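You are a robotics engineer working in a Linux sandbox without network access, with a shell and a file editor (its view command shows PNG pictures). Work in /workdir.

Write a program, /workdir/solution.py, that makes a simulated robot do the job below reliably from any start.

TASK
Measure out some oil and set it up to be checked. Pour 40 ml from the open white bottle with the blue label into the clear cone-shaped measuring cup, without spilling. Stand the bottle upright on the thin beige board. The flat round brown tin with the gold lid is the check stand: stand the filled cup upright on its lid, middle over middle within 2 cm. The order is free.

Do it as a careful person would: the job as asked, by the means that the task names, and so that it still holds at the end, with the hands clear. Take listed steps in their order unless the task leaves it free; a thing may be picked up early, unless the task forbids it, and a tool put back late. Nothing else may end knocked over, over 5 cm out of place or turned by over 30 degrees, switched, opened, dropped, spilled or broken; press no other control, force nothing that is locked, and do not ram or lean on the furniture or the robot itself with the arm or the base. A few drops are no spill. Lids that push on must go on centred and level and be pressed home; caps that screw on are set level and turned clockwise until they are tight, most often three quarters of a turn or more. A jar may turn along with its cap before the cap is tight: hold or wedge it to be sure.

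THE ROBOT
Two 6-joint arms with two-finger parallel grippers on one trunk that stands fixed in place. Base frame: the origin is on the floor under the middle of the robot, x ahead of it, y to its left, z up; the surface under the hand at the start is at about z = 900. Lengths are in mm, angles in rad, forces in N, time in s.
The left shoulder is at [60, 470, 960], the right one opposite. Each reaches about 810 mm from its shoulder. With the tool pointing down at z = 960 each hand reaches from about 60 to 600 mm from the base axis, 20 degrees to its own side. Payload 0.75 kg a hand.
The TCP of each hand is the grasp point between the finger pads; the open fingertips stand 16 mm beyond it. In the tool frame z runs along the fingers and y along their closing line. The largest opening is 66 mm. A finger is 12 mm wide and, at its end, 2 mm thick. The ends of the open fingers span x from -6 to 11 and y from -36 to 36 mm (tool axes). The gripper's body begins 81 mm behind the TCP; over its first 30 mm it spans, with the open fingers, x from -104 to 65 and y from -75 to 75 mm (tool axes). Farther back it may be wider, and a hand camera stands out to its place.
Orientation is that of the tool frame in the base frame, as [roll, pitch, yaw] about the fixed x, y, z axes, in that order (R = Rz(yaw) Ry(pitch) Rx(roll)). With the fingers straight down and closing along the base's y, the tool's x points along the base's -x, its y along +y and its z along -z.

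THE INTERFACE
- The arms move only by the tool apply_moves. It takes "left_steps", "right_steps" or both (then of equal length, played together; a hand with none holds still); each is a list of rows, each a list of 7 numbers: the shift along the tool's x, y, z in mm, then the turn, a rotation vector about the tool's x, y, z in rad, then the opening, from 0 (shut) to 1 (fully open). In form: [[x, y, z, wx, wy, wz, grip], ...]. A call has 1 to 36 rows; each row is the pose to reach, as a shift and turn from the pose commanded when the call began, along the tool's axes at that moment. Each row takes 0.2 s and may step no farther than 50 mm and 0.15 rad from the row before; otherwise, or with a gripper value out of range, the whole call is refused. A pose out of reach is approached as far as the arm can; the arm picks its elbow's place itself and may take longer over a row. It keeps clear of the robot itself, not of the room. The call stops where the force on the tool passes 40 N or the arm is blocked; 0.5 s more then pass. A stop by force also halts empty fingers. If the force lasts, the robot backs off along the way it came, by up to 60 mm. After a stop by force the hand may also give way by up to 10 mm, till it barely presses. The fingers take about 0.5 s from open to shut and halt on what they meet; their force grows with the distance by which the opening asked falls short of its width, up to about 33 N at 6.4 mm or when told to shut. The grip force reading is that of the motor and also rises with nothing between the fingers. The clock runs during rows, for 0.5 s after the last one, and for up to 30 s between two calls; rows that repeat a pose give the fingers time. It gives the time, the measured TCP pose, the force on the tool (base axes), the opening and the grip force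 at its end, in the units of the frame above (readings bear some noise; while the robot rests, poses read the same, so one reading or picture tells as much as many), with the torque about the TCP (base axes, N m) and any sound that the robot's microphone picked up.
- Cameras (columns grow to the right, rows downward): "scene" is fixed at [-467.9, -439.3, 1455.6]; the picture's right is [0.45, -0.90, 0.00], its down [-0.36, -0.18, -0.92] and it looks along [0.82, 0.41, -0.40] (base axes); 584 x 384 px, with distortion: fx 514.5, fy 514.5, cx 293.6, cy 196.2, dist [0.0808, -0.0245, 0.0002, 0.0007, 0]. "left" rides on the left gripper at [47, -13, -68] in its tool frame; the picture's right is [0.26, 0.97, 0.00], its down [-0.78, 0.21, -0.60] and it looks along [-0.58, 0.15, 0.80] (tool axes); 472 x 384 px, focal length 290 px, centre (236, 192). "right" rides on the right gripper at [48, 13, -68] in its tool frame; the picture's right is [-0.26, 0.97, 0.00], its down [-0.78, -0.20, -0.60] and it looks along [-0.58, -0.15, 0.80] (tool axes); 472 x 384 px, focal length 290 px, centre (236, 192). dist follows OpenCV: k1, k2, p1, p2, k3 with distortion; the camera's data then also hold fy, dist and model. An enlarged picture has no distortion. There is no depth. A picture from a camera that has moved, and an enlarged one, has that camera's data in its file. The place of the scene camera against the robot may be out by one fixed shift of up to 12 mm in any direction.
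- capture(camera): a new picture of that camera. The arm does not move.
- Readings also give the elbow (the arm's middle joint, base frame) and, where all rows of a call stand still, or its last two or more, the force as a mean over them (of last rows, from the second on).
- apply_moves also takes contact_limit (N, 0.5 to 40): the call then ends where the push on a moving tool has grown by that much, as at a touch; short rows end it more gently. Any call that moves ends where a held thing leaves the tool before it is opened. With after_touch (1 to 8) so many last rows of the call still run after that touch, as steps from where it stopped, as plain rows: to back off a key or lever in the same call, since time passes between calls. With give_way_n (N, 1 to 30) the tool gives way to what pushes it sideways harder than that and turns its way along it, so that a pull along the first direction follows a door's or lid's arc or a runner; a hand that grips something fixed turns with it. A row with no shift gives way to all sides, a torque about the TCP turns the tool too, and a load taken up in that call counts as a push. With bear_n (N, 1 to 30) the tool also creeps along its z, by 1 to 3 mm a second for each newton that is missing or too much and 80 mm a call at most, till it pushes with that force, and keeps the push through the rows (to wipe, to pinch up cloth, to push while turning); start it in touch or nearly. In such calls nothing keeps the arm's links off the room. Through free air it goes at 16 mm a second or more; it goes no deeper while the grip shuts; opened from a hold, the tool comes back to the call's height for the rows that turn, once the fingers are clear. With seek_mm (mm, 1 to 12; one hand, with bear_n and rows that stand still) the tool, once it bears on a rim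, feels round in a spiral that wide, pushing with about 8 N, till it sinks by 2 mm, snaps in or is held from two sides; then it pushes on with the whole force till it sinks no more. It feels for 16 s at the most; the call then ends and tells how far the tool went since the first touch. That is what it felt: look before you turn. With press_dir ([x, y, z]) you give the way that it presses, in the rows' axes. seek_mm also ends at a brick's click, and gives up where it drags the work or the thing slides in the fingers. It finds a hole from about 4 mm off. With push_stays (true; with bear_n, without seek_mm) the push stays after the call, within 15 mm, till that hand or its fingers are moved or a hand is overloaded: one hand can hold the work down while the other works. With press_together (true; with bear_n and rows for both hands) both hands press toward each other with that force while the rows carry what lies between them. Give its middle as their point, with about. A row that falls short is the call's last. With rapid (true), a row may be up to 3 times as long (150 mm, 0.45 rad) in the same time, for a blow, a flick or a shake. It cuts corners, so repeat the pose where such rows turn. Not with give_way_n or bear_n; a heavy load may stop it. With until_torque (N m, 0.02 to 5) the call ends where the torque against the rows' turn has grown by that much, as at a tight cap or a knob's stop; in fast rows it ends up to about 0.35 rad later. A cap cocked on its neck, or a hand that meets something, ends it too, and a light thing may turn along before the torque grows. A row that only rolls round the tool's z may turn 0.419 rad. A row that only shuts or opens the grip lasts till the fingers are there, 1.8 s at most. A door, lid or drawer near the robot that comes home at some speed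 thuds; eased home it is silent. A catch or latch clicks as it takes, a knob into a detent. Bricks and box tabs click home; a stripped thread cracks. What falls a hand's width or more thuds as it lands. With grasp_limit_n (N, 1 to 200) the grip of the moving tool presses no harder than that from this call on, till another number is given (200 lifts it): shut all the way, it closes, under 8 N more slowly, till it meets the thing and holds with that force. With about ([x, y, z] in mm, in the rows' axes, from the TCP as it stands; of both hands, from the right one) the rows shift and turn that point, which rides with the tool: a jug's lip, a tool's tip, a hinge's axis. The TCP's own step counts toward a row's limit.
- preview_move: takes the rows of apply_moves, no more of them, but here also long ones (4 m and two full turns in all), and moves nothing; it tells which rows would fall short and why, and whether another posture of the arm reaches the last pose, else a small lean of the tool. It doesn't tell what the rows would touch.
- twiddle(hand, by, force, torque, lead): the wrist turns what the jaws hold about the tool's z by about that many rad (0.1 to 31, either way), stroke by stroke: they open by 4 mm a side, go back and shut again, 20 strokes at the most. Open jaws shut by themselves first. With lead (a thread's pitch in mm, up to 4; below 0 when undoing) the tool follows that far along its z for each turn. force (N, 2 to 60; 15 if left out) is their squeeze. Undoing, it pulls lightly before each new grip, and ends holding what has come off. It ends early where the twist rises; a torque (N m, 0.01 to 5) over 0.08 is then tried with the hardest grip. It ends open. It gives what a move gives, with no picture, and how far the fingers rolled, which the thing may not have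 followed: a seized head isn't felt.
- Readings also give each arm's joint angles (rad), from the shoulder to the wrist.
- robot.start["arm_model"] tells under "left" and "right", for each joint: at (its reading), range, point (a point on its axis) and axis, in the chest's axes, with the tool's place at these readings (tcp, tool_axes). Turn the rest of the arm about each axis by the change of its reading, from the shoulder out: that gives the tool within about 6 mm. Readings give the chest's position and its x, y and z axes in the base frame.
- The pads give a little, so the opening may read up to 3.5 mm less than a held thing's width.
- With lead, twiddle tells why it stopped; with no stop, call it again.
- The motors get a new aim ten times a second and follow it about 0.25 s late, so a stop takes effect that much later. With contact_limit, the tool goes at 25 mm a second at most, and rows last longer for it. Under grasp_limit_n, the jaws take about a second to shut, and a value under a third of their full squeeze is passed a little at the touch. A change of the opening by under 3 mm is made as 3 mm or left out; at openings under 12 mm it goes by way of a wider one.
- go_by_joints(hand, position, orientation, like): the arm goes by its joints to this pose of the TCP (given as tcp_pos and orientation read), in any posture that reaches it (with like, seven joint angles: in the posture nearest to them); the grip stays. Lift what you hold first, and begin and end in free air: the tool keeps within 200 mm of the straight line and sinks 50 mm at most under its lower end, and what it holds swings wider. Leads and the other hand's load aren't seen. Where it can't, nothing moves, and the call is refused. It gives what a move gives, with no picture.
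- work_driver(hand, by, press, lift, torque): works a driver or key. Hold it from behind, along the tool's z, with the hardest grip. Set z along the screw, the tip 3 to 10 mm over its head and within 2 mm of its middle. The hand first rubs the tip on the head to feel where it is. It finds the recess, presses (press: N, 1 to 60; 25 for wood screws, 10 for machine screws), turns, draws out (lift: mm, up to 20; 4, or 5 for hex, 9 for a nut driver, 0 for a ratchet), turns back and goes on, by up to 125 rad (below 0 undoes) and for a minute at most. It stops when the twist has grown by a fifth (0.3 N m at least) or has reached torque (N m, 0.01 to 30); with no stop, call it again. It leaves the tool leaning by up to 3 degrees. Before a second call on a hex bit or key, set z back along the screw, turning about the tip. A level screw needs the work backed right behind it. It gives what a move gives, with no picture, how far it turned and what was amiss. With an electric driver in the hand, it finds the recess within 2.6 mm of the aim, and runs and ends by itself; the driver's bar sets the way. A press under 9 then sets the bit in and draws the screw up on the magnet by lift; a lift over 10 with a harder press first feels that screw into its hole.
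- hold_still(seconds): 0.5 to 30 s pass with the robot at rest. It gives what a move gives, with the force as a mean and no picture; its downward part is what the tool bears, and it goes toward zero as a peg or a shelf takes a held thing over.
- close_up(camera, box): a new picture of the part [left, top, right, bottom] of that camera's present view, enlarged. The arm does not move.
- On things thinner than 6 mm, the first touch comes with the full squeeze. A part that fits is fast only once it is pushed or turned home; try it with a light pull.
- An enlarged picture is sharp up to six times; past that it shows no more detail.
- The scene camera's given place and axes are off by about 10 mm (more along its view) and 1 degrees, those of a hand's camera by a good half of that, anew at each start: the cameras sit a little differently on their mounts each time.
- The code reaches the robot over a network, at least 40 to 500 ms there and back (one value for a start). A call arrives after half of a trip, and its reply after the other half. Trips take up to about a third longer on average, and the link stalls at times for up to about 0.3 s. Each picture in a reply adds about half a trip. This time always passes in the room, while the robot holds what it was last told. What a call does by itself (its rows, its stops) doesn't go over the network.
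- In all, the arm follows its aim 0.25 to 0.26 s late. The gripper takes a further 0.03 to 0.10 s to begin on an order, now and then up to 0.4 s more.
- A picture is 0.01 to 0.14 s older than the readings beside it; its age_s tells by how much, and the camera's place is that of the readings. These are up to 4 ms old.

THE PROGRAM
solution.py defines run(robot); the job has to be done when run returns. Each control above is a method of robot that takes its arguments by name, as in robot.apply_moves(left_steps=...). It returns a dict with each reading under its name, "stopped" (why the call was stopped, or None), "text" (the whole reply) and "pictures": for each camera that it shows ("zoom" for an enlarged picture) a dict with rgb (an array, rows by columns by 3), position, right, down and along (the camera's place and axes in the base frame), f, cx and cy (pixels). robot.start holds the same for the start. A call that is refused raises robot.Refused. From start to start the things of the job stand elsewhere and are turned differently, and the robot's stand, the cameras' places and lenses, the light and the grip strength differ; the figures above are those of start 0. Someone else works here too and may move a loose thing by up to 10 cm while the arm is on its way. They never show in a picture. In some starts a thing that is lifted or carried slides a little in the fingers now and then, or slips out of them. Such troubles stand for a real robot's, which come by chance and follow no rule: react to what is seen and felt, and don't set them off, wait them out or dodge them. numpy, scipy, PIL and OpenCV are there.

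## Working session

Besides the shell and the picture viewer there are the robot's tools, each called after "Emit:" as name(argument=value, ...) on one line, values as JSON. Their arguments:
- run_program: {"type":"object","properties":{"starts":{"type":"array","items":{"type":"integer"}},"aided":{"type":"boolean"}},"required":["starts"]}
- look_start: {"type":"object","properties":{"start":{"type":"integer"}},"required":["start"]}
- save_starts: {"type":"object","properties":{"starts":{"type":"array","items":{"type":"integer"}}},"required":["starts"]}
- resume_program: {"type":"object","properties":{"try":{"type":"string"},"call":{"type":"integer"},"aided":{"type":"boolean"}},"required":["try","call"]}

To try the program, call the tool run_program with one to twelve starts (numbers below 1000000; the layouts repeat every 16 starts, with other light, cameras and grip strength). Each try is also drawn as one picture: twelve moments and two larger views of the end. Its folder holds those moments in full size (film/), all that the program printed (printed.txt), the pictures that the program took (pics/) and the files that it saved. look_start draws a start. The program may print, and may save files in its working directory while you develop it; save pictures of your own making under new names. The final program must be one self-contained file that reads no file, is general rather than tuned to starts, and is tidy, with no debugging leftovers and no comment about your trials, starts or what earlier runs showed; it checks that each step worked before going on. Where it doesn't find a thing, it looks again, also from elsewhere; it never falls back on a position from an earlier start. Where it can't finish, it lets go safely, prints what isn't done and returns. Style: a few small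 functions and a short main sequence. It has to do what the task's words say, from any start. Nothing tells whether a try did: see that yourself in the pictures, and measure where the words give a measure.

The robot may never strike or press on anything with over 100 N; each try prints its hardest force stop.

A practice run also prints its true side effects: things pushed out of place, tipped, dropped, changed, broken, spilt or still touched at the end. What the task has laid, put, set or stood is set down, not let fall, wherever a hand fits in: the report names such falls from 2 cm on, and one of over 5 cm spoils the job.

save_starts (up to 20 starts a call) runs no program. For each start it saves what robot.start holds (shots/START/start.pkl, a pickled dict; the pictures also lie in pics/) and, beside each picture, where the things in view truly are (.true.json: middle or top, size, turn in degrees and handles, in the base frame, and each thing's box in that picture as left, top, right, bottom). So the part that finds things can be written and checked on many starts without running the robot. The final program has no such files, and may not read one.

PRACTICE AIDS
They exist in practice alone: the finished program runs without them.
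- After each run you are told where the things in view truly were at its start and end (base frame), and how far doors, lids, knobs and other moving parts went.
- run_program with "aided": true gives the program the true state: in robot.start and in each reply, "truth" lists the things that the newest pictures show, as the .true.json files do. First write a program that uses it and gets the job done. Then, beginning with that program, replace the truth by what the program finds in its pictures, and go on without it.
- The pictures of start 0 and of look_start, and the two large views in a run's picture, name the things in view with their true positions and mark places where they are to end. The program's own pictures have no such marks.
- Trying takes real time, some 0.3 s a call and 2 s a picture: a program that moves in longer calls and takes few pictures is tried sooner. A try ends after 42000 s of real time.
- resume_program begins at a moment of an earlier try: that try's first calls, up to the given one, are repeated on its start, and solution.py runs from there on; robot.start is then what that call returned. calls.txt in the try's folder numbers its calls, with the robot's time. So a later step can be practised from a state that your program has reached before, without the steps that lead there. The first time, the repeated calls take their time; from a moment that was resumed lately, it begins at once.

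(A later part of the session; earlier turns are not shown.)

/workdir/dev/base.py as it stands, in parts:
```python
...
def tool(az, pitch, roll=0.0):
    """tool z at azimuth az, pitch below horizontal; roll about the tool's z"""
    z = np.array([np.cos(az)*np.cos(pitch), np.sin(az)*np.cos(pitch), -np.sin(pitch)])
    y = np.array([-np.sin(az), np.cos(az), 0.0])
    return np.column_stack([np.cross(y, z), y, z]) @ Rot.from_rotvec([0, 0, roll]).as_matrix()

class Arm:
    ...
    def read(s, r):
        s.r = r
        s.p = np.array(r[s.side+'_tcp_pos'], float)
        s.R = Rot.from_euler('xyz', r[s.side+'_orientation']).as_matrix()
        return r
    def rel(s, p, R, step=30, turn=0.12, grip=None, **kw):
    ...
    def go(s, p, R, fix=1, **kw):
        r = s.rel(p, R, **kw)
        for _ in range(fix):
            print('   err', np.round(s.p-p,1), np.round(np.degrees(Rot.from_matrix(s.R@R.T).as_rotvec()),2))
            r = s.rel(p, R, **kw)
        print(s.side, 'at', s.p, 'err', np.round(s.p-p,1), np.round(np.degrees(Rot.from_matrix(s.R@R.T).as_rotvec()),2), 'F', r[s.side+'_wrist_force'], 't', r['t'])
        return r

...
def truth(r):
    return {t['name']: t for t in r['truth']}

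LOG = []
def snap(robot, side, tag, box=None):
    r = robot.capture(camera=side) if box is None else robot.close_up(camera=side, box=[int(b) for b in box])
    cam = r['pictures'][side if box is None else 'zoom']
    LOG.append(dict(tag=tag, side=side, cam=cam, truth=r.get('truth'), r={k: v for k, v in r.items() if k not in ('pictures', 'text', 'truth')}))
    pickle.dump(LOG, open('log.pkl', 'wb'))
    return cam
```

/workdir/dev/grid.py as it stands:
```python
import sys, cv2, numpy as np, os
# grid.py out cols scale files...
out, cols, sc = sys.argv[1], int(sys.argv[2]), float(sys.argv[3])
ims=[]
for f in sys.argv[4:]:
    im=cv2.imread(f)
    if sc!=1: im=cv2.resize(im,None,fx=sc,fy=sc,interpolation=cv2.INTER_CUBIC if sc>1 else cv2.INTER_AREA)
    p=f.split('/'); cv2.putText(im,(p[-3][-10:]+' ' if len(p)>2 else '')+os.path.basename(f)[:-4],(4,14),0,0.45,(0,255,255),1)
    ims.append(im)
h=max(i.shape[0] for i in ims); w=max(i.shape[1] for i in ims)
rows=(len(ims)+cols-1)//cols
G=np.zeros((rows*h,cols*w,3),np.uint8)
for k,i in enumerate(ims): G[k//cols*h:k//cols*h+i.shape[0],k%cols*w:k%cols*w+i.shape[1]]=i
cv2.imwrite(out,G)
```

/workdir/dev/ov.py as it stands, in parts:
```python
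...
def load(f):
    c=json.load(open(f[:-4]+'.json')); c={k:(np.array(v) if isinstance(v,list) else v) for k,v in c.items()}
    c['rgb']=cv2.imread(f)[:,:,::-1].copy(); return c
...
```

View /workdir/dev/v.png

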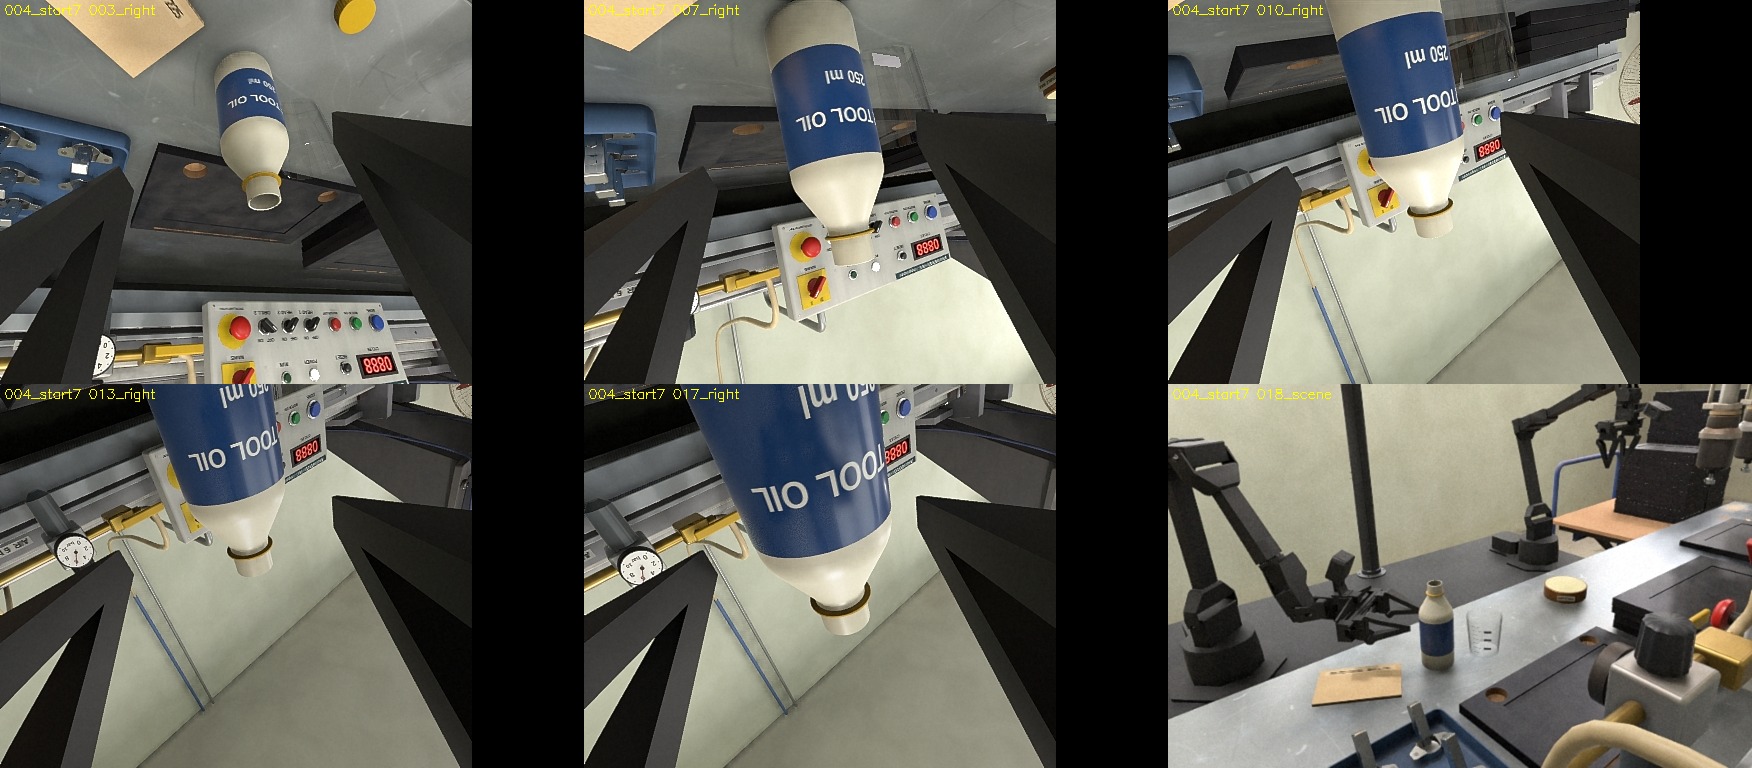

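```bash
cd /workdir; cat > dev/e3.py <<'E'
def show(r, n='oil bottle'):
    T = truth(r)
    print('   ', {k: v for k, v in T.get(n, {}).items() if k not in ('name', 'size')}, {k: v for k, v in T.get('measuring cup', {}).items() if k not in ('name', 'size')})
def run(robot):
    cup = np.array([425., -99, 938]); bot = np.array([400., -190, 979])
    A = Arm(robot, 'right'); L = Arm(robot, 'left')
    az = np.arctan2(bot[1]+470, bot[0]-60)
    d = np.array([np.cos(az), np.sin(az), 0])
    A.go([*(bot+d*3)[:2], 990], tool(az, 0.0), step=10); snap(robot, 'right', 'in')
    r = A.rel(A.p, A.R, grip=0.0, grasp_limit_n=25); print(r['right_opening'], r['right_gripper_force'], r['right_wrist_force'])
    snap(robot, 'right', 'held')
    r = A.go(A.p+[0, 0, 50], tool(az, 0.0), step=10); print(r['right_opening'], r['right_gripper_force'], r['right_wrist_force'])
    azl = np.arctan2(cup[1]-470, cup[0]-60)
    dl = np.array([np.cos(azl), np.sin(azl), 0])
    L.go([*(cup-dl*150)[:2], 1100], tool(azl, 1.3), fix=0)
    L.go([*(cup-dl*95)[:2], 965], tool(azl, 0.75))
    snap(robot, 'left', 'empty'); show(LOG[-1])
    az = np.arctan2(cup[1]+470, cup[0]-60)
    side = np.array([-np.sin(az), np.cos(az), 0])
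    lip = np.array([-68., 14, -3])
    for deg, back, z in [(0, 70, 1100), (25, 40, 1075), (45, 15, 1040), (55, 10, 1025), (60, 10, 1020), (65, 10, 1015), (70, 10, 1012)]:
        R = tool(az, 0, -np.radians(deg))
        P = np.array([*(cup-side*back)[:2], z])
        A.go(P-R@lip, R, step=15, turn=0.06, fix=0)
        snap(robot, 'left', f't{deg}'); show(LOG[-1])
    snap(robot, 'right', 'r'); snap(robot, 'scene', 's')
E
cat dev/base.py dev/e3.py > solution.py
```

```text
(no output)
```

Emit:
resume_program(try="runs/004_start7", call=16, aided=true)

```text
start 7: the program ran to its end; ended at 40 s after 27 calls; force stops 0; side effects: oil bottle tipped; oil bottle is still touched; picture: runs/005_start7/film.png
truly, at the start (base frame, mm): oil bottle middle [400.0, -190.0, 979.0], turned -90.0 degrees; measuring cup middle [425.0, -99.0, 938.0], turned 46.0 degrees; batch board middle [367.0, -330.0, 903.0], turned 59.0 degrees; wax tin middle [369.0, 212.0, 914.0], turned 40.0 degrees; lid middle [300.0, -130.0, 908.0], turned -90.0 degrees; second cup bit middle [395.0, 809.0, 1102.0], turned to 0.0 degrees (shut 0.0, open 360.0); second boring head middle [394.0, 809.0, 1290.0], slid to -0.0 (shut 0.0, open 192.0); hinge arm middle [547.0, -329.0, 940.0], turned to -0.0 degrees (shut 0.0, open 100.0); cup hinge middle [565.0, -328.0, 910.0], turned -88.0 degrees; hinge arm middle [547.0, -411.0, 940.0], turned to -0.0 degrees (shut 0.0, open 100.0); door panel middle [644.0, 328.0, 963.0], turned -90.0 degrees; hinge arm middle [625.0, -329.0, 940.0], turned to -0.0 degrees (shut 0.0, open 100.0); door panel middle [644.0, 331.0, 945.0], turned -91.0 degrees; cup hinge middle [565.0, -412.0, 910.0], turned -93.0 degrees; door panel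 middle [645.0, 337.0, 927.0], turned -89.0 degrees
truly, at the end (base frame, mm): oil bottle middle [486.0, -162.0, 992.0], turned -112.0 degrees; measuring cup middle [425.0, -99.0, 938.0], turned 46.0 degrees; batch board middle [367.0, -330.0, 903.0], turned 59.0 degrees; wax tin middle [369.0, 212.0, 914.0], turned 40.0 degrees; lid middle [300.0, -130.0, 908.0], turned -90.0 degrees; hinge arm middle [547.0, -329.0, 940.0], turned to -0.0 degrees (shut 0.0, open 100.0); bored door panel middle [640.0, -65.0, 909.0], turned -89.0 degrees; cup hinge middle [565.0, -328.0, 910.0], turned -88.0 degrees; hinge arm middle [625.0, -329.0, 940.0], turned to -0.0 degrees (shut 0.0, open 100.0); cup hinge middle [643.0, -328.0, 910.0], turned -86.0 degrees; hinge arm middle [547.0, -411.0, 940.0], turned to -0.0 degrees (shut 0.0, open 100.0); cup hinge middle [565.0, -412.0, 910.0], turned -93.0 degrees; hinge arm middle [703.0, -327.0, 940.0], turned to -0.0 degrees (shut 0.0, open 100.0); hinge tray middle [655.0, -370.0, 914.0], turned -90.0 degrees; hinge arm middle [625.0, -412.0, 940.0], turned to -0.0 degrees (shut 0.0, open 100.0); air valve lever middle [787.0, -141.0, 1120.0], turned to 90.0 degrees (shut 0.0, open 90.0)
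truly, parts that move: second cup bit turns from 0 (shut) to 360 (open) degrees: 0 at the start, 0 to 0 on the way, 0 at the end; second boring head slides from 0 (shut) to 192 (open) mm: -0 at the start, -0 to -0 on the way, -0 at the end; hinge arm turns from 0 (shut) to 100 (open) degrees: -0 at the start, -0 to -0 on the way, -0 at the end; hinge arm turns from 0 (shut) to 100 (open) degrees: -0 at the start, -0 to -0 on the way, -0 at the end; hinge arm turns from 0 (shut) to 100 (open) degrees: -0 at the start, -0 to -0 on the way, -0 at the end; hinge arm turns from 0 (shut) to 100 (open) degrees: -0 at the start, -0 to -0 on the way, -0 at the end; hinge arm turns from 0 (shut) to 100 (open) degrees: -0 at the start, -0 to -0 on the way, -0 at the end; air valve lever turns from 0 (shut) to 90 (open) degrees: 90 at the start, 90 to 90 on the way, 90 at the end
 [ 0.8 -0.2  0.1] [-0.38 -0.08  0.23] F [-2.5, 1.3, -14.4] t 20.2
54.1 21.8 [-2.5, 1.3, -14.4]
left at [ 344.    28.6 1098.6] err [-0.   1.3 -1.4] [ 0.84 -0.16  0.49] F [-14.4, 22.3, -15.0] t 24.1
   err [ 1.8 -3.4  4.4] [ 0.05  0.01 -0.68]
left at [375.9 -18.2 960.2] err [ 2.2  0.8 -4.8] [-0.33 -0.04  0.36] F [3.1, -4.0, 2.6] t 26.8
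    {'centre': [401.0, -190.0, 1032.0], 'yaw': -90.0, 'tilt': 1, 'foot_top_z': [953.0, 1112.0]} {'centre': [425.0, -99.0, 938.0], 'yaw': 46.0, 'tilt': 0, 'foot_top_z': [900.0, 975.0]}
right at [ 483.7 -155.6 1049. ] err [-3.3  0.2 17. ] [ 1.03 -1.22 -0.2 ] F [-13.1, -7.2, -1.1] t 28.8
    {'centre': [482.0, -159.0, 1040.0], 'yaw': -85.0, 'tilt': 2, 'foot_top_z': [959.0, 1120.0]} {'centre': [425.0, -99.0, 938.0], 'yaw': 46.0, 'tilt': 0, 'foot_top_z': [900.0, 975.0]}
right at [ 489.6 -153.9 1022.7] err [4.5 0.1 3.4] [ 0.65 -0.11 -0.03] F [-0.9, 0.3, 2.7] t 31.3
    {'centre': [489.0, -160.0, 1014.0], 'yaw': -87.0, 'tilt': 25, 'foot_top_z': [925.0, 1104.0]} {'centre': [425.0, -99.0, 938.0], 'yaw': 46.0, 'tilt': 0, 'foot_top_z': [900.0, 975.0]}
right at [ 480.  -148.3 1001.9] err [ 0.9 -0.3  0.1] [ 0.14 -0.25 -0.15] F [4.4, 1.9, 5.3] t 33.4
    {'centre': [482.0, -156.0, 996.0], 'yaw': -95.0, 'tilt': 46, 'foot_top_z': [910.0, 1081.0]} {'centre': [425.0, -99.0, 938.0], 'yaw': 46.0, 'tilt': 0, 'foot_top_z': [900.0, 975.0]}
right at [ 479.4 -147.3  997.3] err [-0.3  1.3 -0.2] [0.05 0.13 0.17] F [1.1, 1.2, 5.0] t 34.9
    {'centre': [482.0, -156.0, 992.0], 'yaw': -100.0, 'tilt': 56, 'foot_top_z': [913.0, 1072.0]} {'centre': [425.0, -99.0, 938.0], 'yaw': 46.0, 'tilt': 0, 'foot_top_z': [900.0, 975.0]}
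right at [ 481.2 -150.5  996.1] err [-0.  -0.4 -2. ] [0.03 0.4  0.16] F [3.4, 2.9, 1.6] t 36.1
    {'centre': [483.0, -159.0, 992.0], 'yaw': -103.0, 'tilt': 60, 'foot_top_z': [916.0, 1067.0]} {'centre': [425.0, -99.0, 938.0], 'yaw': 46.0, 'tilt': 0, 'foot_top_z': [900.0, 975.0]}
right at [ 481.7 -151.5  995.9] err [-0.7 -0.3 -3.1] [-0.32  0.21  0.02] F [-0.4, 1.9, -0.6] t 37.4
    {'centre': [484.0, -160.0, 992.0], 'yaw': -108.0, 'tilt': 66, 'foot_top_z': [921.0, 1063.0]} {'centre': [425.0, -99.0, 938.0], 'yaw': 46.0, 'tilt': 0, 'foot_top_z': [900.0, 975.0]}
right at [ 482.7 -153.3  994.5] err [-0.5 -1.3 -7.4] [-0.55  0.54 -0.17] F [-0.2, -1.1, -6.3] t 38.9
    {'centre': [486.0, -162.0, 991.0], 'yaw': -112.0, 'tilt': 71, 'foot_top_z': [926.0, 1057.0]} {'centre': [425.0, -99.0, 938.0], 'yaw': 46.0, 'tilt': 0, 'foot_top_z': [900.0, 975.0]}
```

```bash
cd /workdir; head -5 runs/005_start7/printed.txt;  P=runs/005_start7/pics; ls $P/*.png | tr '\n' ' '; python3 dev/grid.py dev/v.png 4 0.9 $(ls $P/*.png | tail -12)
```

```text
   err [-2.2  0.7  0.6] [-0.01  0.01  0.  ]
right at [ 401.2 -186.4  989.9] err [-1.1  1.7 -0.1] [-0.08 -0.07  0.12] F [-10.8, -6.4, 2.8] t 15.8
54.1 22.5 [-6.5, -6.8, -0.3]
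   err [  0.6   1.5 -14.4] [-1.18  1.31  0.06]
right at [ 403.3 -187.1 1038.2] err [ 0.8 -0.2  0.1] [-0.38 -0.08  0.23] F [-2.5, 1.3, -14.4] t 20.2
runs/005_start7/pics/019_scene.png runs/005_start7/pics/022_right.png runs/005_start7/pics/024_right.png runs/005_start7/pics/032_left.png runs/005_start7/pics/034_left.png runs/005_start7/pics/037_left.png runs/005_start7/pics/039_left.png runs/005_start7/pics/041_left.png runs/005_start7/pics/043_left.png runs/005_start7/pics/046_left.png runs/005_start7/pics/048_left.png runs/005_start7/pics/049_right.png runs/005_start7/pics/050_scene.png 
```

View /workdir/dev/v.png

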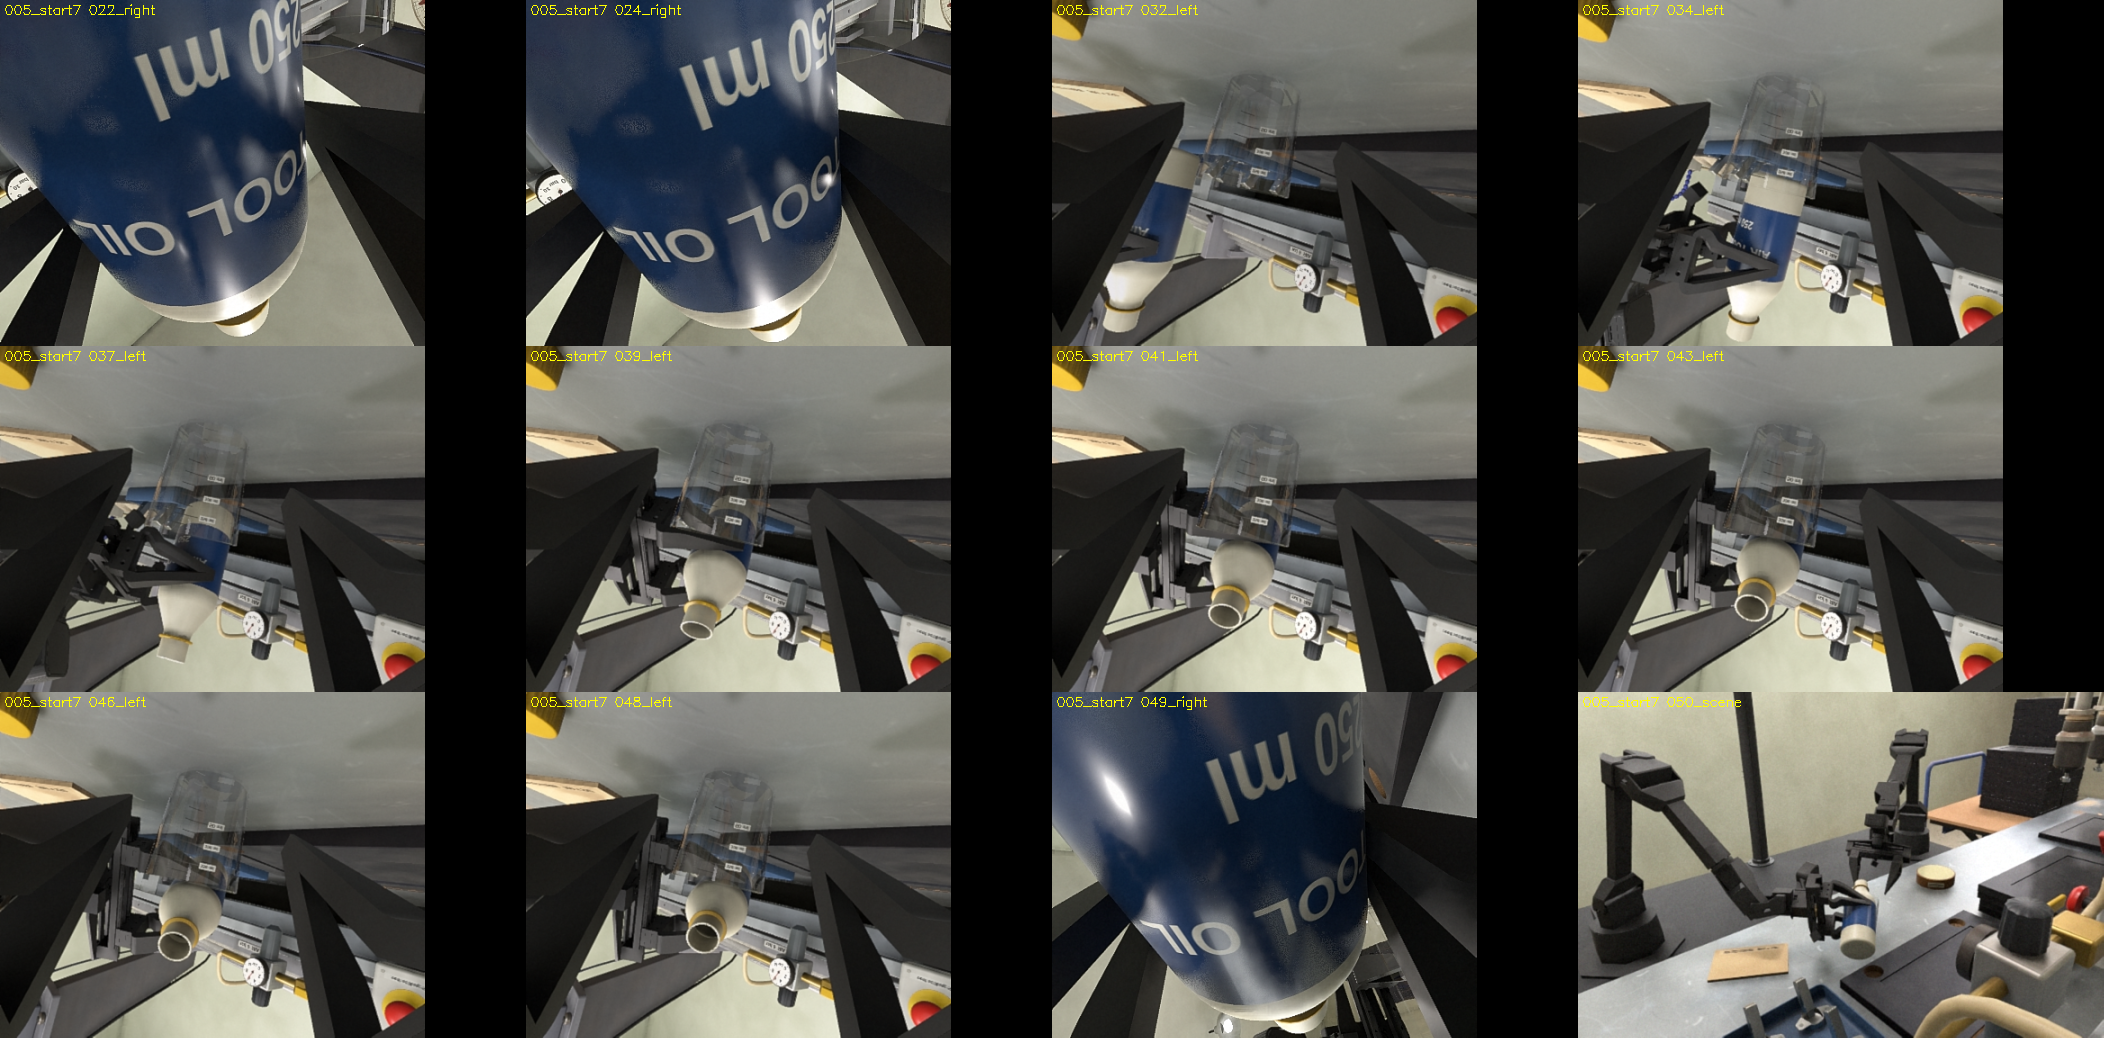

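```bash
cd /workdir; tail -3 runs/005_start7/calls.txt; cat > dev/e4.py <<'E'
def show(r, n='oil bottle'):
    T = truth(r)
    print('   ', {k: v for k, v in T.get(n, {}).items() if k not in ('name', 'size')})
def run(robot):
    cup = np.array([425., -99, 938])
    A = Arm(robot, 'right'); A.grip = 0.0
    az = np.arctan2(cup[1]+470, cup[0]-60)
    side = np.array([-np.sin(az), np.cos(az), 0])
    lip = np.array([-68., 14, -3])
    for deg, back, z in [(73, 5, 1012), (76, 5, 1012), (79, 5, 1010), (81, 5, 1008), (83, 5, 1008), (85, 5, 1008), (87, 5, 1008), (89, 5, 1008), (91, 5, 1008), (91, 5, 1008), (70, 5, 1012)]:
        R = tool(az, 0, -np.radians(deg))
        P = np.array([*(cup-side*back)[:2], z])
        A.go(P-R@lip, R, step=15, turn=0.06, fix=0)
        snap(robot, 'left', f't{deg}', box=[90, 70, 340, 310]); show(LOG[-1])
E
cat dev/base.py dev/e4.py > solution.py
```

```text
41 39.1 s capture
42 39.3 s capture
43 39.5 s capture
```

Emit:
resume_program(try="runs/005_start7", call=43, aided=true)

```text
start 7: the program ran to its end; ended at 55 s after 22 calls; force stops 0; side effects: oil bottle tipped; spilled 57 ml or g; oil bottle is still touched; something was spilt; picture: runs/006_start7/film.png
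truly, at the start (base frame, mm): oil bottle middle [400.0, -190.0, 979.0], turned -90.0 degrees; measuring cup middle [425.0, -99.0, 938.0], turned 46.0 degrees; batch board middle [367.0, -330.0, 903.0], turned 59.0 degrees; wax tin middle [369.0, 212.0, 914.0], turned 40.0 degrees; lid middle [300.0, -130.0, 908.0], turned -90.0 degrees; second cup bit middle [395.0, 809.0, 1102.0], turned to 0.0 degrees (shut 0.0, open 360.0); second boring head middle [394.0, 809.0, 1290.0], slid to -0.0 (shut 0.0, open 192.0); hinge arm middle [547.0, -329.0, 940.0], turned to -0.0 degrees (shut 0.0, open 100.0); cup hinge middle [565.0, -328.0, 910.0], turned -88.0 degrees; hinge arm middle [547.0, -411.0, 940.0], turned to -0.0 degrees (shut 0.0, open 100.0); door panel middle [644.0, 328.0, 963.0], turned -90.0 degrees; hinge arm middle [625.0, -329.0, 940.0], turned to -0.0 degrees (shut 0.0, open 100.0); door panel middle [644.0, 331.0, 945.0], turned -91.0 degrees; cup hinge middle [565.0, -412.0, 910.0], turned -93.0 degrees; door panel middle [645.0, 337.0, 927.0], turned -89.0 degrees
truly, at the end (base frame, mm): oil bottle middle [504.0, -209.0, 1002.0], turned -135.0 degrees; measuring cup middle [425.0, -99.0, 938.0], turned 46.0 degrees; batch board middle [367.0, -330.0, 903.0], turned 59.0 degrees; wax tin middle [369.0, 212.0, 914.0], turned 40.0 degrees; hinge arm middle [547.0, -331.0, 940.0], turned to -0.0 degrees (shut 0.0, open 100.0); bored door panel middle [645.0, -66.0, 909.0], turned -87.0 degrees; cup hinge middle [565.0, -330.0, 910.0], turned -87.0 degrees; hinge arm middle [625.0, -331.0, 940.0], turned to -0.0 degrees (shut 0.0, open 100.0); cup hinge middle [643.0, -330.0, 910.0], turned -85.0 degrees; hinge arm middle [548.0, -414.0, 940.0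], turned to -0.0 degrees (shut 0.0, open 100.0); hinge arm middle [703.0, -329.0, 940.0], turned to -0.0 degrees (shut 0.0, open 100.0); cup hinge middle [566.0, -414.0, 910.0], turned -92.0 degrees; hinge tray middle [656.0, -372.0, 914.0], turned -89.0 degrees; hinge arm middle [626.0, -414.0, 940.0], turned to -0.0 degrees (shut 0.0, open 100.0); air valve lever middle [787.0, -141.0, 1120.0], turned to 90.0 degrees (shut 0.0, open 90.0); cup hinge middle [644.0, -414.0, 910.0], turned -89.0 degrees
truly, parts that move: second cup bit turns from 0 (shut) to 360 (open) degrees: 0 at the start, 0 to 0 on the way, 0 at the end; second boring head slides from 0 (shut) to 192 (open) mm: -0 at the start, -0 to -0 on the way, -0 at the end; hinge arm turns from 0 (shut) to 100 (open) degrees: -0 at the start, -0 to -0 on the way, -0 at the end; hinge arm turns from 0 (shut) to 100 (open) degrees: -0 at the start, -0 to -0 on the way, -0 at the end; hinge arm turns from 0 (shut) to 100 (open) degrees: -0 at the start, -0 to -0 on the way, -0 at the end; hinge arm turns from 0 (shut) to 100 (open) degrees: -0 at the start, -0 to -0 on the way, -0 at the end; hinge arm turns from 0 (shut) to 100 (open) degrees: -0 at the start, -0 to -0 on the way, -0 at the end; gauge needle turns from 0 (shut) to 270 (open) degrees: 162 at the start, 162 to 162 on the way, 162 at the end
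right at [ 481.3 -152.2  991.4] err [  1.4  -3.4 -14.1] [-1.51  1.38 -0.62] F [-1.5, -2.8, -10.5] t 42.4
    {'centre': [505.0, -216.0, 974.0], 'yaw': -139.0, 'tilt': 76, 'foot_top_z': [915.0, 1033.0]}
right at [ 480.3 -150.4 1007.7] err [ 0.2 -1.4 -1.4] [ 0.06  0.08 -0.04] F [-1.7, -1.9, -10.5] t 43.6
    {'centre': [505.0, -214.0, 992.0], 'yaw': -142.0, 'tilt': 78, 'foot_top_z': [935.0, 1049.0]}
right at [ 479.2 -148.9 1012.4] err [-1.   0.2  1.6] [0.11 0.13 0.3 ] F [-1.6, -2.7, -14.1] t 44.7
    {'centre': [505.0, -213.0, 1000.0], 'yaw': -146.0, 'tilt': 81, 'foot_top_z': [946.0, 1054.0]}
right at [ 480.1 -148.6 1015.8] err [-0.   0.4  4.6] [ 0.27 -0.68 -0.26] F [-3.1, -4.0, -6.3] t 45.8
    {'centre': [506.0, -213.0, 1006.0], 'yaw': -149.0, 'tilt': 82, 'foot_top_z': [954.0, 1058.0]}
right at [ 479.1 -147.2 1014.8] err [-0.9  1.7  1.2] [ 0.35 -0.19  0.48] F [-5.0, -1.9, -7.6] t 46.8
    {'centre': [506.0, -211.0, 1007.0], 'yaw': -150.0, 'tilt': 84, 'foot_top_z': [957.0, 1057.0]}
right at [ 480.2 -148.2 1012.9] err [ 0.4  0.5 -3.1] [-0.26  0.16  0.15] F [-1.8, -0.1, -11.2] t 47.9
    {'centre': [507.0, -213.0, 1008.0], 'yaw': -154.0, 'tilt': 86, 'foot_top_z': [961.0, 1055.0]}
right at [ 481.1 -149.  1016.9] err [ 1.5 -0.5 -1.5] [-0.14  0.03 -0.27] F [2.7, 0.9, -12.0] t 49.0
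    {'centre': [507.0, -214.0, 1014.0], 'yaw': -156.0, 'tilt': 88, 'foot_top_z': [969.0, 1059.0]}
right at [ 480.4 -149.3 1021.8] err [ 1.1 -1.1  1. ] [ 0.02 -0.29 -0.33] F [4.2, 0.5, -11.8] t 50.0
    {'centre': [507.0, -214.0, 1021.0], 'yaw': -158.0, 'tilt': 90, 'foot_top_z': [979.0, 1063.0]}
right at [ 479.1 -147.7 1022.1] err [ 0.1  0.2 -1.1] [0.13 0.31 0.01] F [2.3, -0.2, -12.2] t 51.1
    {'centre': [505.0, -212.0, 1023.0], 'yaw': -160.0, 'tilt': 91, 'foot_top_z': [979.0, 1067.0]}
right at [ 478.1 -146.7 1023.7] err [-0.9  1.2  0.5] [-0.27 -0.26  0.07] F [1.2, -1.6, -11.8] t 52.1
    {'centre': [505.0, -211.0, 1025.0], 'yaw': -160.0, 'tilt': 92, 'foot_top_z': [980.0, 1070.0]}
right at [ 479.3 -146.9 1024.3] err [-0.3  1.6 22.4] [ 1.1  -2.27  0.03] F [3.0, 3.3, 6.6] t 54.4
    {'centre': [504.0, -209.0, 1002.0], 'yaw': -135.0, 'tilt': 72, 'foot_top_z': [938.0, 1066.0]}
```

```bash
cd /workdir; cat runs/006_start7/calls.txt | sed -n 42,48p; head -4 runs/006_start7/printed.txt; P=runs/006_start7/pics; ls $P/*.png | tr '\n' ' '; python3 dev/grid.py dev/v.png 4 0.85 $(ls $P/*.png | tail -12); python3 -c "
import pickle
for e in pickle.load(open('runs/006_start7/log.pkl','rb')): print(e['tag'], e['r'].get('right_opening'), e['r'].get('right_gripper_force'), list(e['r'])[:6])
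"
```

```text
42 40.9 s capture
43 41.1 s capture
44 42.4 s apply_moves
45 42.5 s close_up
46 43.6 s apply_moves
47 43.8 s close_up
48 44.7 s apply_moves
right at [ 481.3 -152.2  991.4] err [  1.4  -3.4 -14.1] [-1.51  1.38 -0.62] F [-1.5, -2.8, -10.5] t 42.4
    {'centre': [505.0, -216.0, 974.0], 'yaw': -139.0, 'tilt': 76, 'foot_top_z': [915.0, 1033.0]}
right at [ 480.3 -150.4 1007.7] err [ 0.2 -1.4 -1.4] [ 0.06  0.08 -0.04] F [-1.7, -1.9, -10.5] t 43.6
    {'centre': [505.0, -214.0, 992.0], 'yaw': -142.0, 'tilt': 78, 'foot_top_z': [935.0, 1049.0]}
runs/006_start7/pics/052_scene.png runs/006_start7/pics/054_zoom.png runs/006_start7/pics/056_zoom.png runs/006_start7/pics/058_zoom.png runs/006_start7/pics/060_zoom.png runs/006_start7/pics/063_zoom.png runs/006_start7/pics/065_zoom.png runs/006_start7/pics/067_zoom.png runs/006_start7/pics/069_zoom.png runs/006_start7/pics/071_zoom.png runs/006_start7/pics/074_zoom.png runs/006_start7/pics/076_zoom.png t73 None None ['stopped', '1.60 times; it has an f, cx and cy of its own']
t76 None None ['stopped', '1.60 times; it has an f, cx and cy of its own']
t79 None None ['stopped', '1.60 times; it has an f, cx and cy of its own']
t81 None None ['stopped', '1.60 times; it has an f, cx and cy of its own']
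t83 None None ['stopped', '1.60 times; it has an f, cx and cy of its own']
t85 None None ['stopped', '1.60 times; it has an f, cx and cy of its own']
t87 None None ['stopped', '1.60 times; it has an f, cx and cy of its own']
t89 None None ['stopped', '1.60 times; it has an f, cx and cy of its own']
t91 None None ['stopped', '1.60 times; it has an f, cx and cy of its own']
t91 None None ['stopped', '1.60 times; it has an f, cx and cy of its own']
t70 None None ['stopped', '1.60 times; it has an f, cx and cy of its own']
```

View /workdir/dev/v.png

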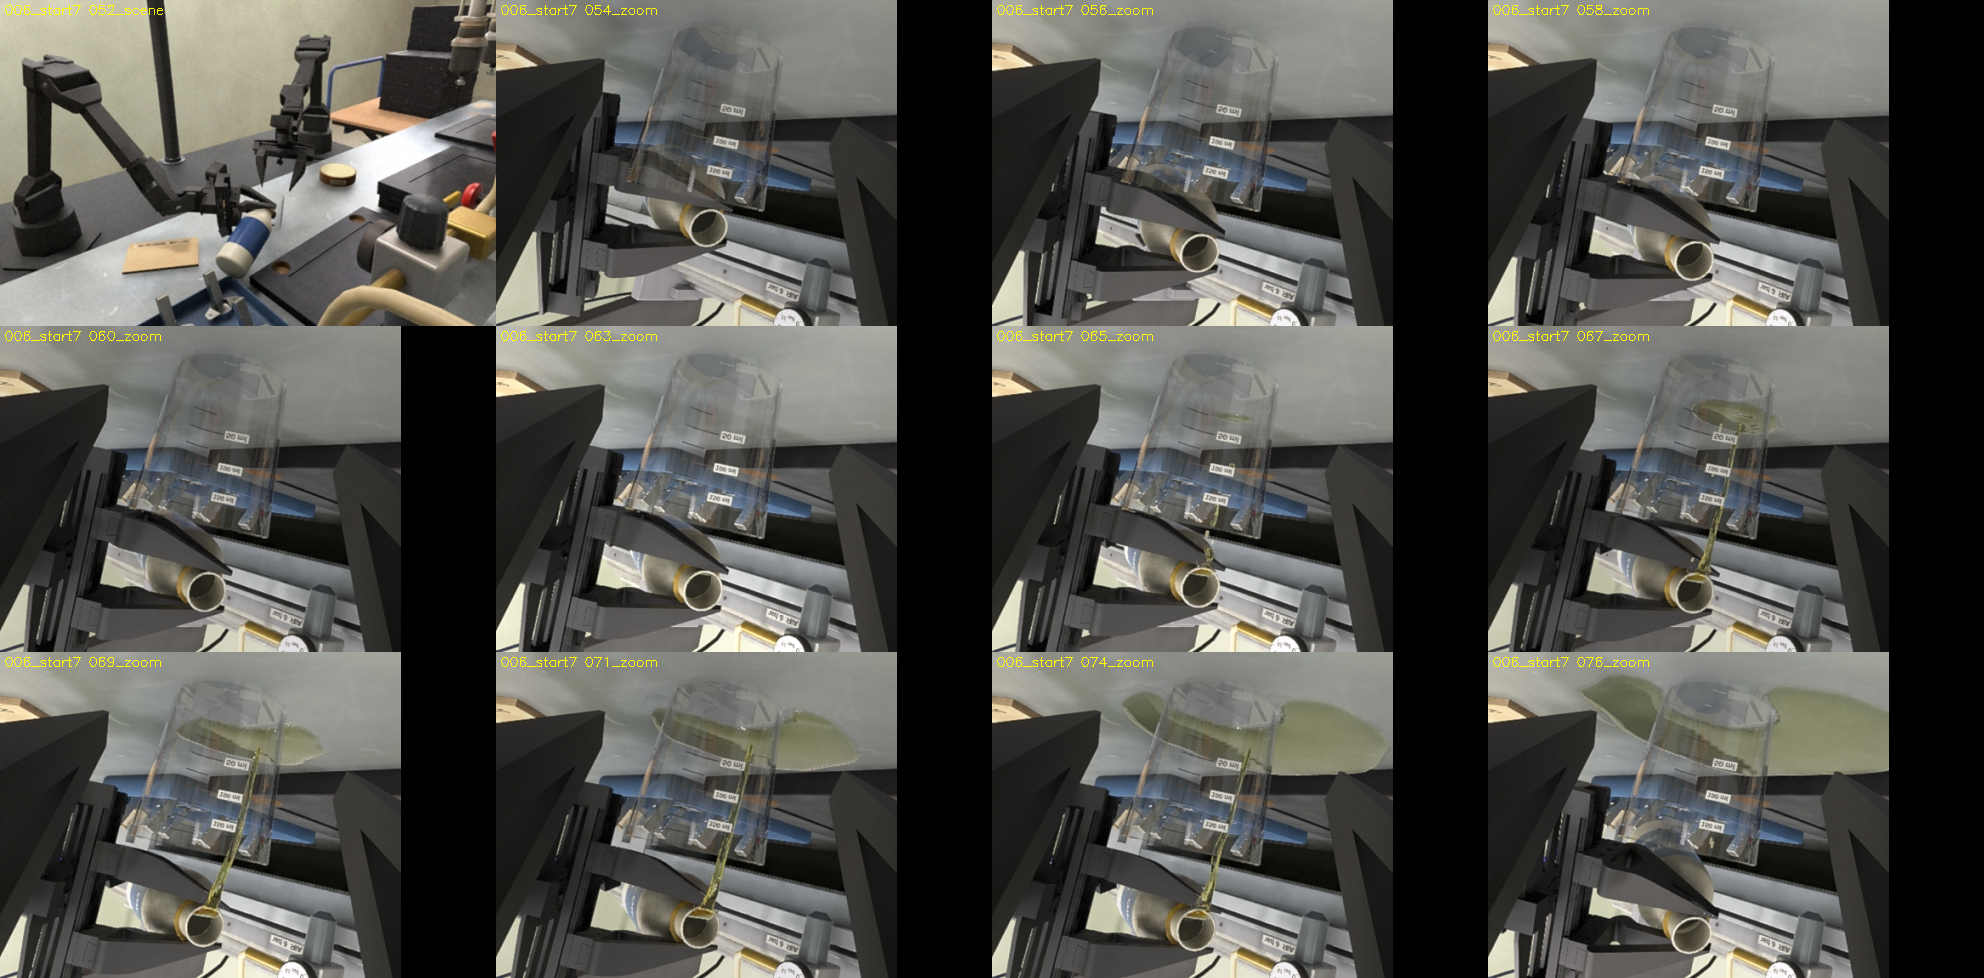

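```bash
cd /workdir; ls runs/006_start7/film; paste <(cut -c1-40 runs/005_start7/calls.txt | sed -n 16,43p) <(cut -c1-60 runs/006_start7/calls.txt | sed -n 16,43p)
```

```text
00_13s.png
01_20s.png
02_20s.png
03_26s.png
04_33s.png
05_38s.png
06_38s.png
07_41s.png
08_47s.png
09_52s.png
10_52s.png
11_55s.png
16 13.0 s capture	16 13.0 s capture
17 14.9 s apply_moves	17 14.9 s apply_moves
18 15.8 s apply_moves	18 15.8 s apply_moves
19 15.9 s capture	19 15.9 s capture
20 17.2 s apply_moves	20 17.2 s apply_moves
21 17.4 s capture	21 17.4 s capture
22 19.2 s apply_moves	22 20.1 s apply_moves
23 20.2 s apply_moves	23 21.6 s apply_moves
24 24.1 s apply_moves	24 26.0 s apply_moves
25 25.7 s apply_moves	25 27.6 s apply_moves
26 26.8 s apply_moves	26 28.5 s apply_moves
27 26.9 s capture	27 28.6 s capture
28 28.8 s apply_moves	28 30.6 s apply_moves
29 29.0 s capture	29 30.7 s capture
30 31.3 s apply_moves	30 33.1 s apply_moves
31 31.5 s capture	31 33.2 s capture
32 33.4 s apply_moves	32 35.1 s apply_moves
33 33.5 s capture	33 35.3 s capture
34 34.9 s apply_moves	34 36.6 s apply_moves
35 35.0 s capture	35 36.7 s capture
36 36.1 s apply_moves	36 38.0 s apply_moves
37 36.3 s capture	37 38.1 s capture
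38 37.4 s apply_moves	38 39.2 s apply_moves
39 37.6 s capture	39 39.4 s capture
40 38.9 s apply_moves	40 40.5 s apply_moves
41 39.1 s capture	41 40.7 s capture
42 39.3 s capture	42 40.9 s capture
43 39.5 s capture	43 41.1 s capture
```

View /workdir/runs/006_start7/film.png

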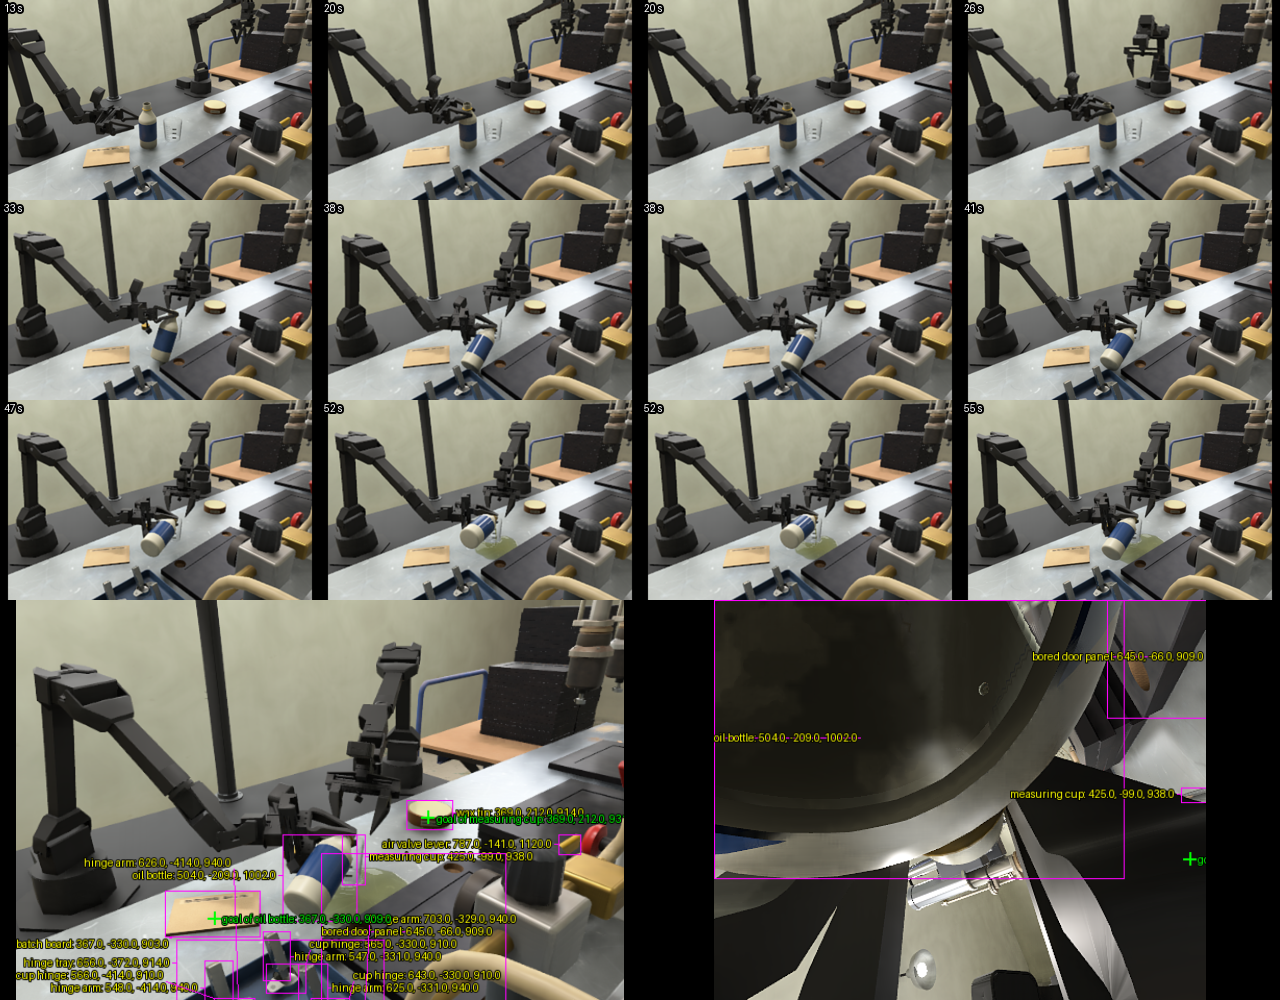

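```bash
cd /workdir
cat > dev/e5.py <<'E'
def bottle_lip(T):
    return T['oil bottle']
def run(robot):
    T = truth(robot.start)
    cup = np.array(T['measuring cup']['centre']); bot = np.array(T['oil bottle']['centre'])
    A = Arm(robot, 'right'); L = Arm(robot, 'left')
    az = np.arctan2(bot[1]+470, bot[0]-60)
    d = np.array([np.cos(az), np.sin(az), 0])
    A.go([*(bot-d*130)[:2], 1130], tool(az, 1.2), fix=0)
    A.go([*(bot-d*110)[:2], 990], tool(az, 0.3), fix=0)
    A.go([*(bot-d*55)[:2], 990], tool(az, 0.0))
    A.go([*(bot+d*3)[:2], 990], tool(az, 0.0), step=10)
    r = A.rel(A.p, A.R, grip=0.0, grasp_limit_n=200); print(r['right_opening'], r['right_gripper_force'], r['right_wrist_force'])
    r = A.go(A.p+[0, 0, 60], tool(az, 0.0), step=10); print(r['right_opening'], r['right_gripper_force'], r['right_wrist_force'])
    snap(robot, 'right', 'held'); b = truth(LOG[-1])['oil bottle']; print(b)
    if b['centre'][2] < 1025: return
    azl = np.arctan2(cup[1]-470, cup[0]-60)
    dl = np.array([np.cos(azl), np.sin(azl), 0])
    L.go([*(cup-dl*150)[:2], 1100], tool(azl, 1.3), fix=0)
    L.go([*(cup-dl*85)[:2], 965], tool(azl, 0.72))
    box = [100, 60, 340, 300]
    snap(robot, 'left', 'empty', box)
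    az = np.arctan2(cup[1]+470, cup[0]-60) - 0.13
    side = np.array([-np.sin(az), np.cos(az), 0])
    A.go([*(cup-side*100)[:2], 1060], tool(az, 0, -0.3), fix=0)
    A.go([*(cup-side*74)[:2], 1022], tool(az, 0, -np.radians(60)))
    def roll(deg, n=1):
        A.read(robot.apply_moves(right_steps=[[0, 0, 0, 0, 0, -np.radians(deg)*(k+1)/n, 0] for k in range(n)]))
        print('roll', A.r['right_joint angles'], A.r['t'])
    roll(22, 6)
    for k in range(12):
        roll(1 if k < 7 else 0)
        snap(robot, 'left', f't{k}', box); print(truth(LOG[-1])['oil bottle'])
    roll(-25, 4)
    robot.hold_still(seconds=2)
    snap(robot, 'left', 'end', box)
    snap(robot, 'left', 'end2')
E
cat dev/base.py dev/e5.py > solution.py
```

```text
(no output)
```

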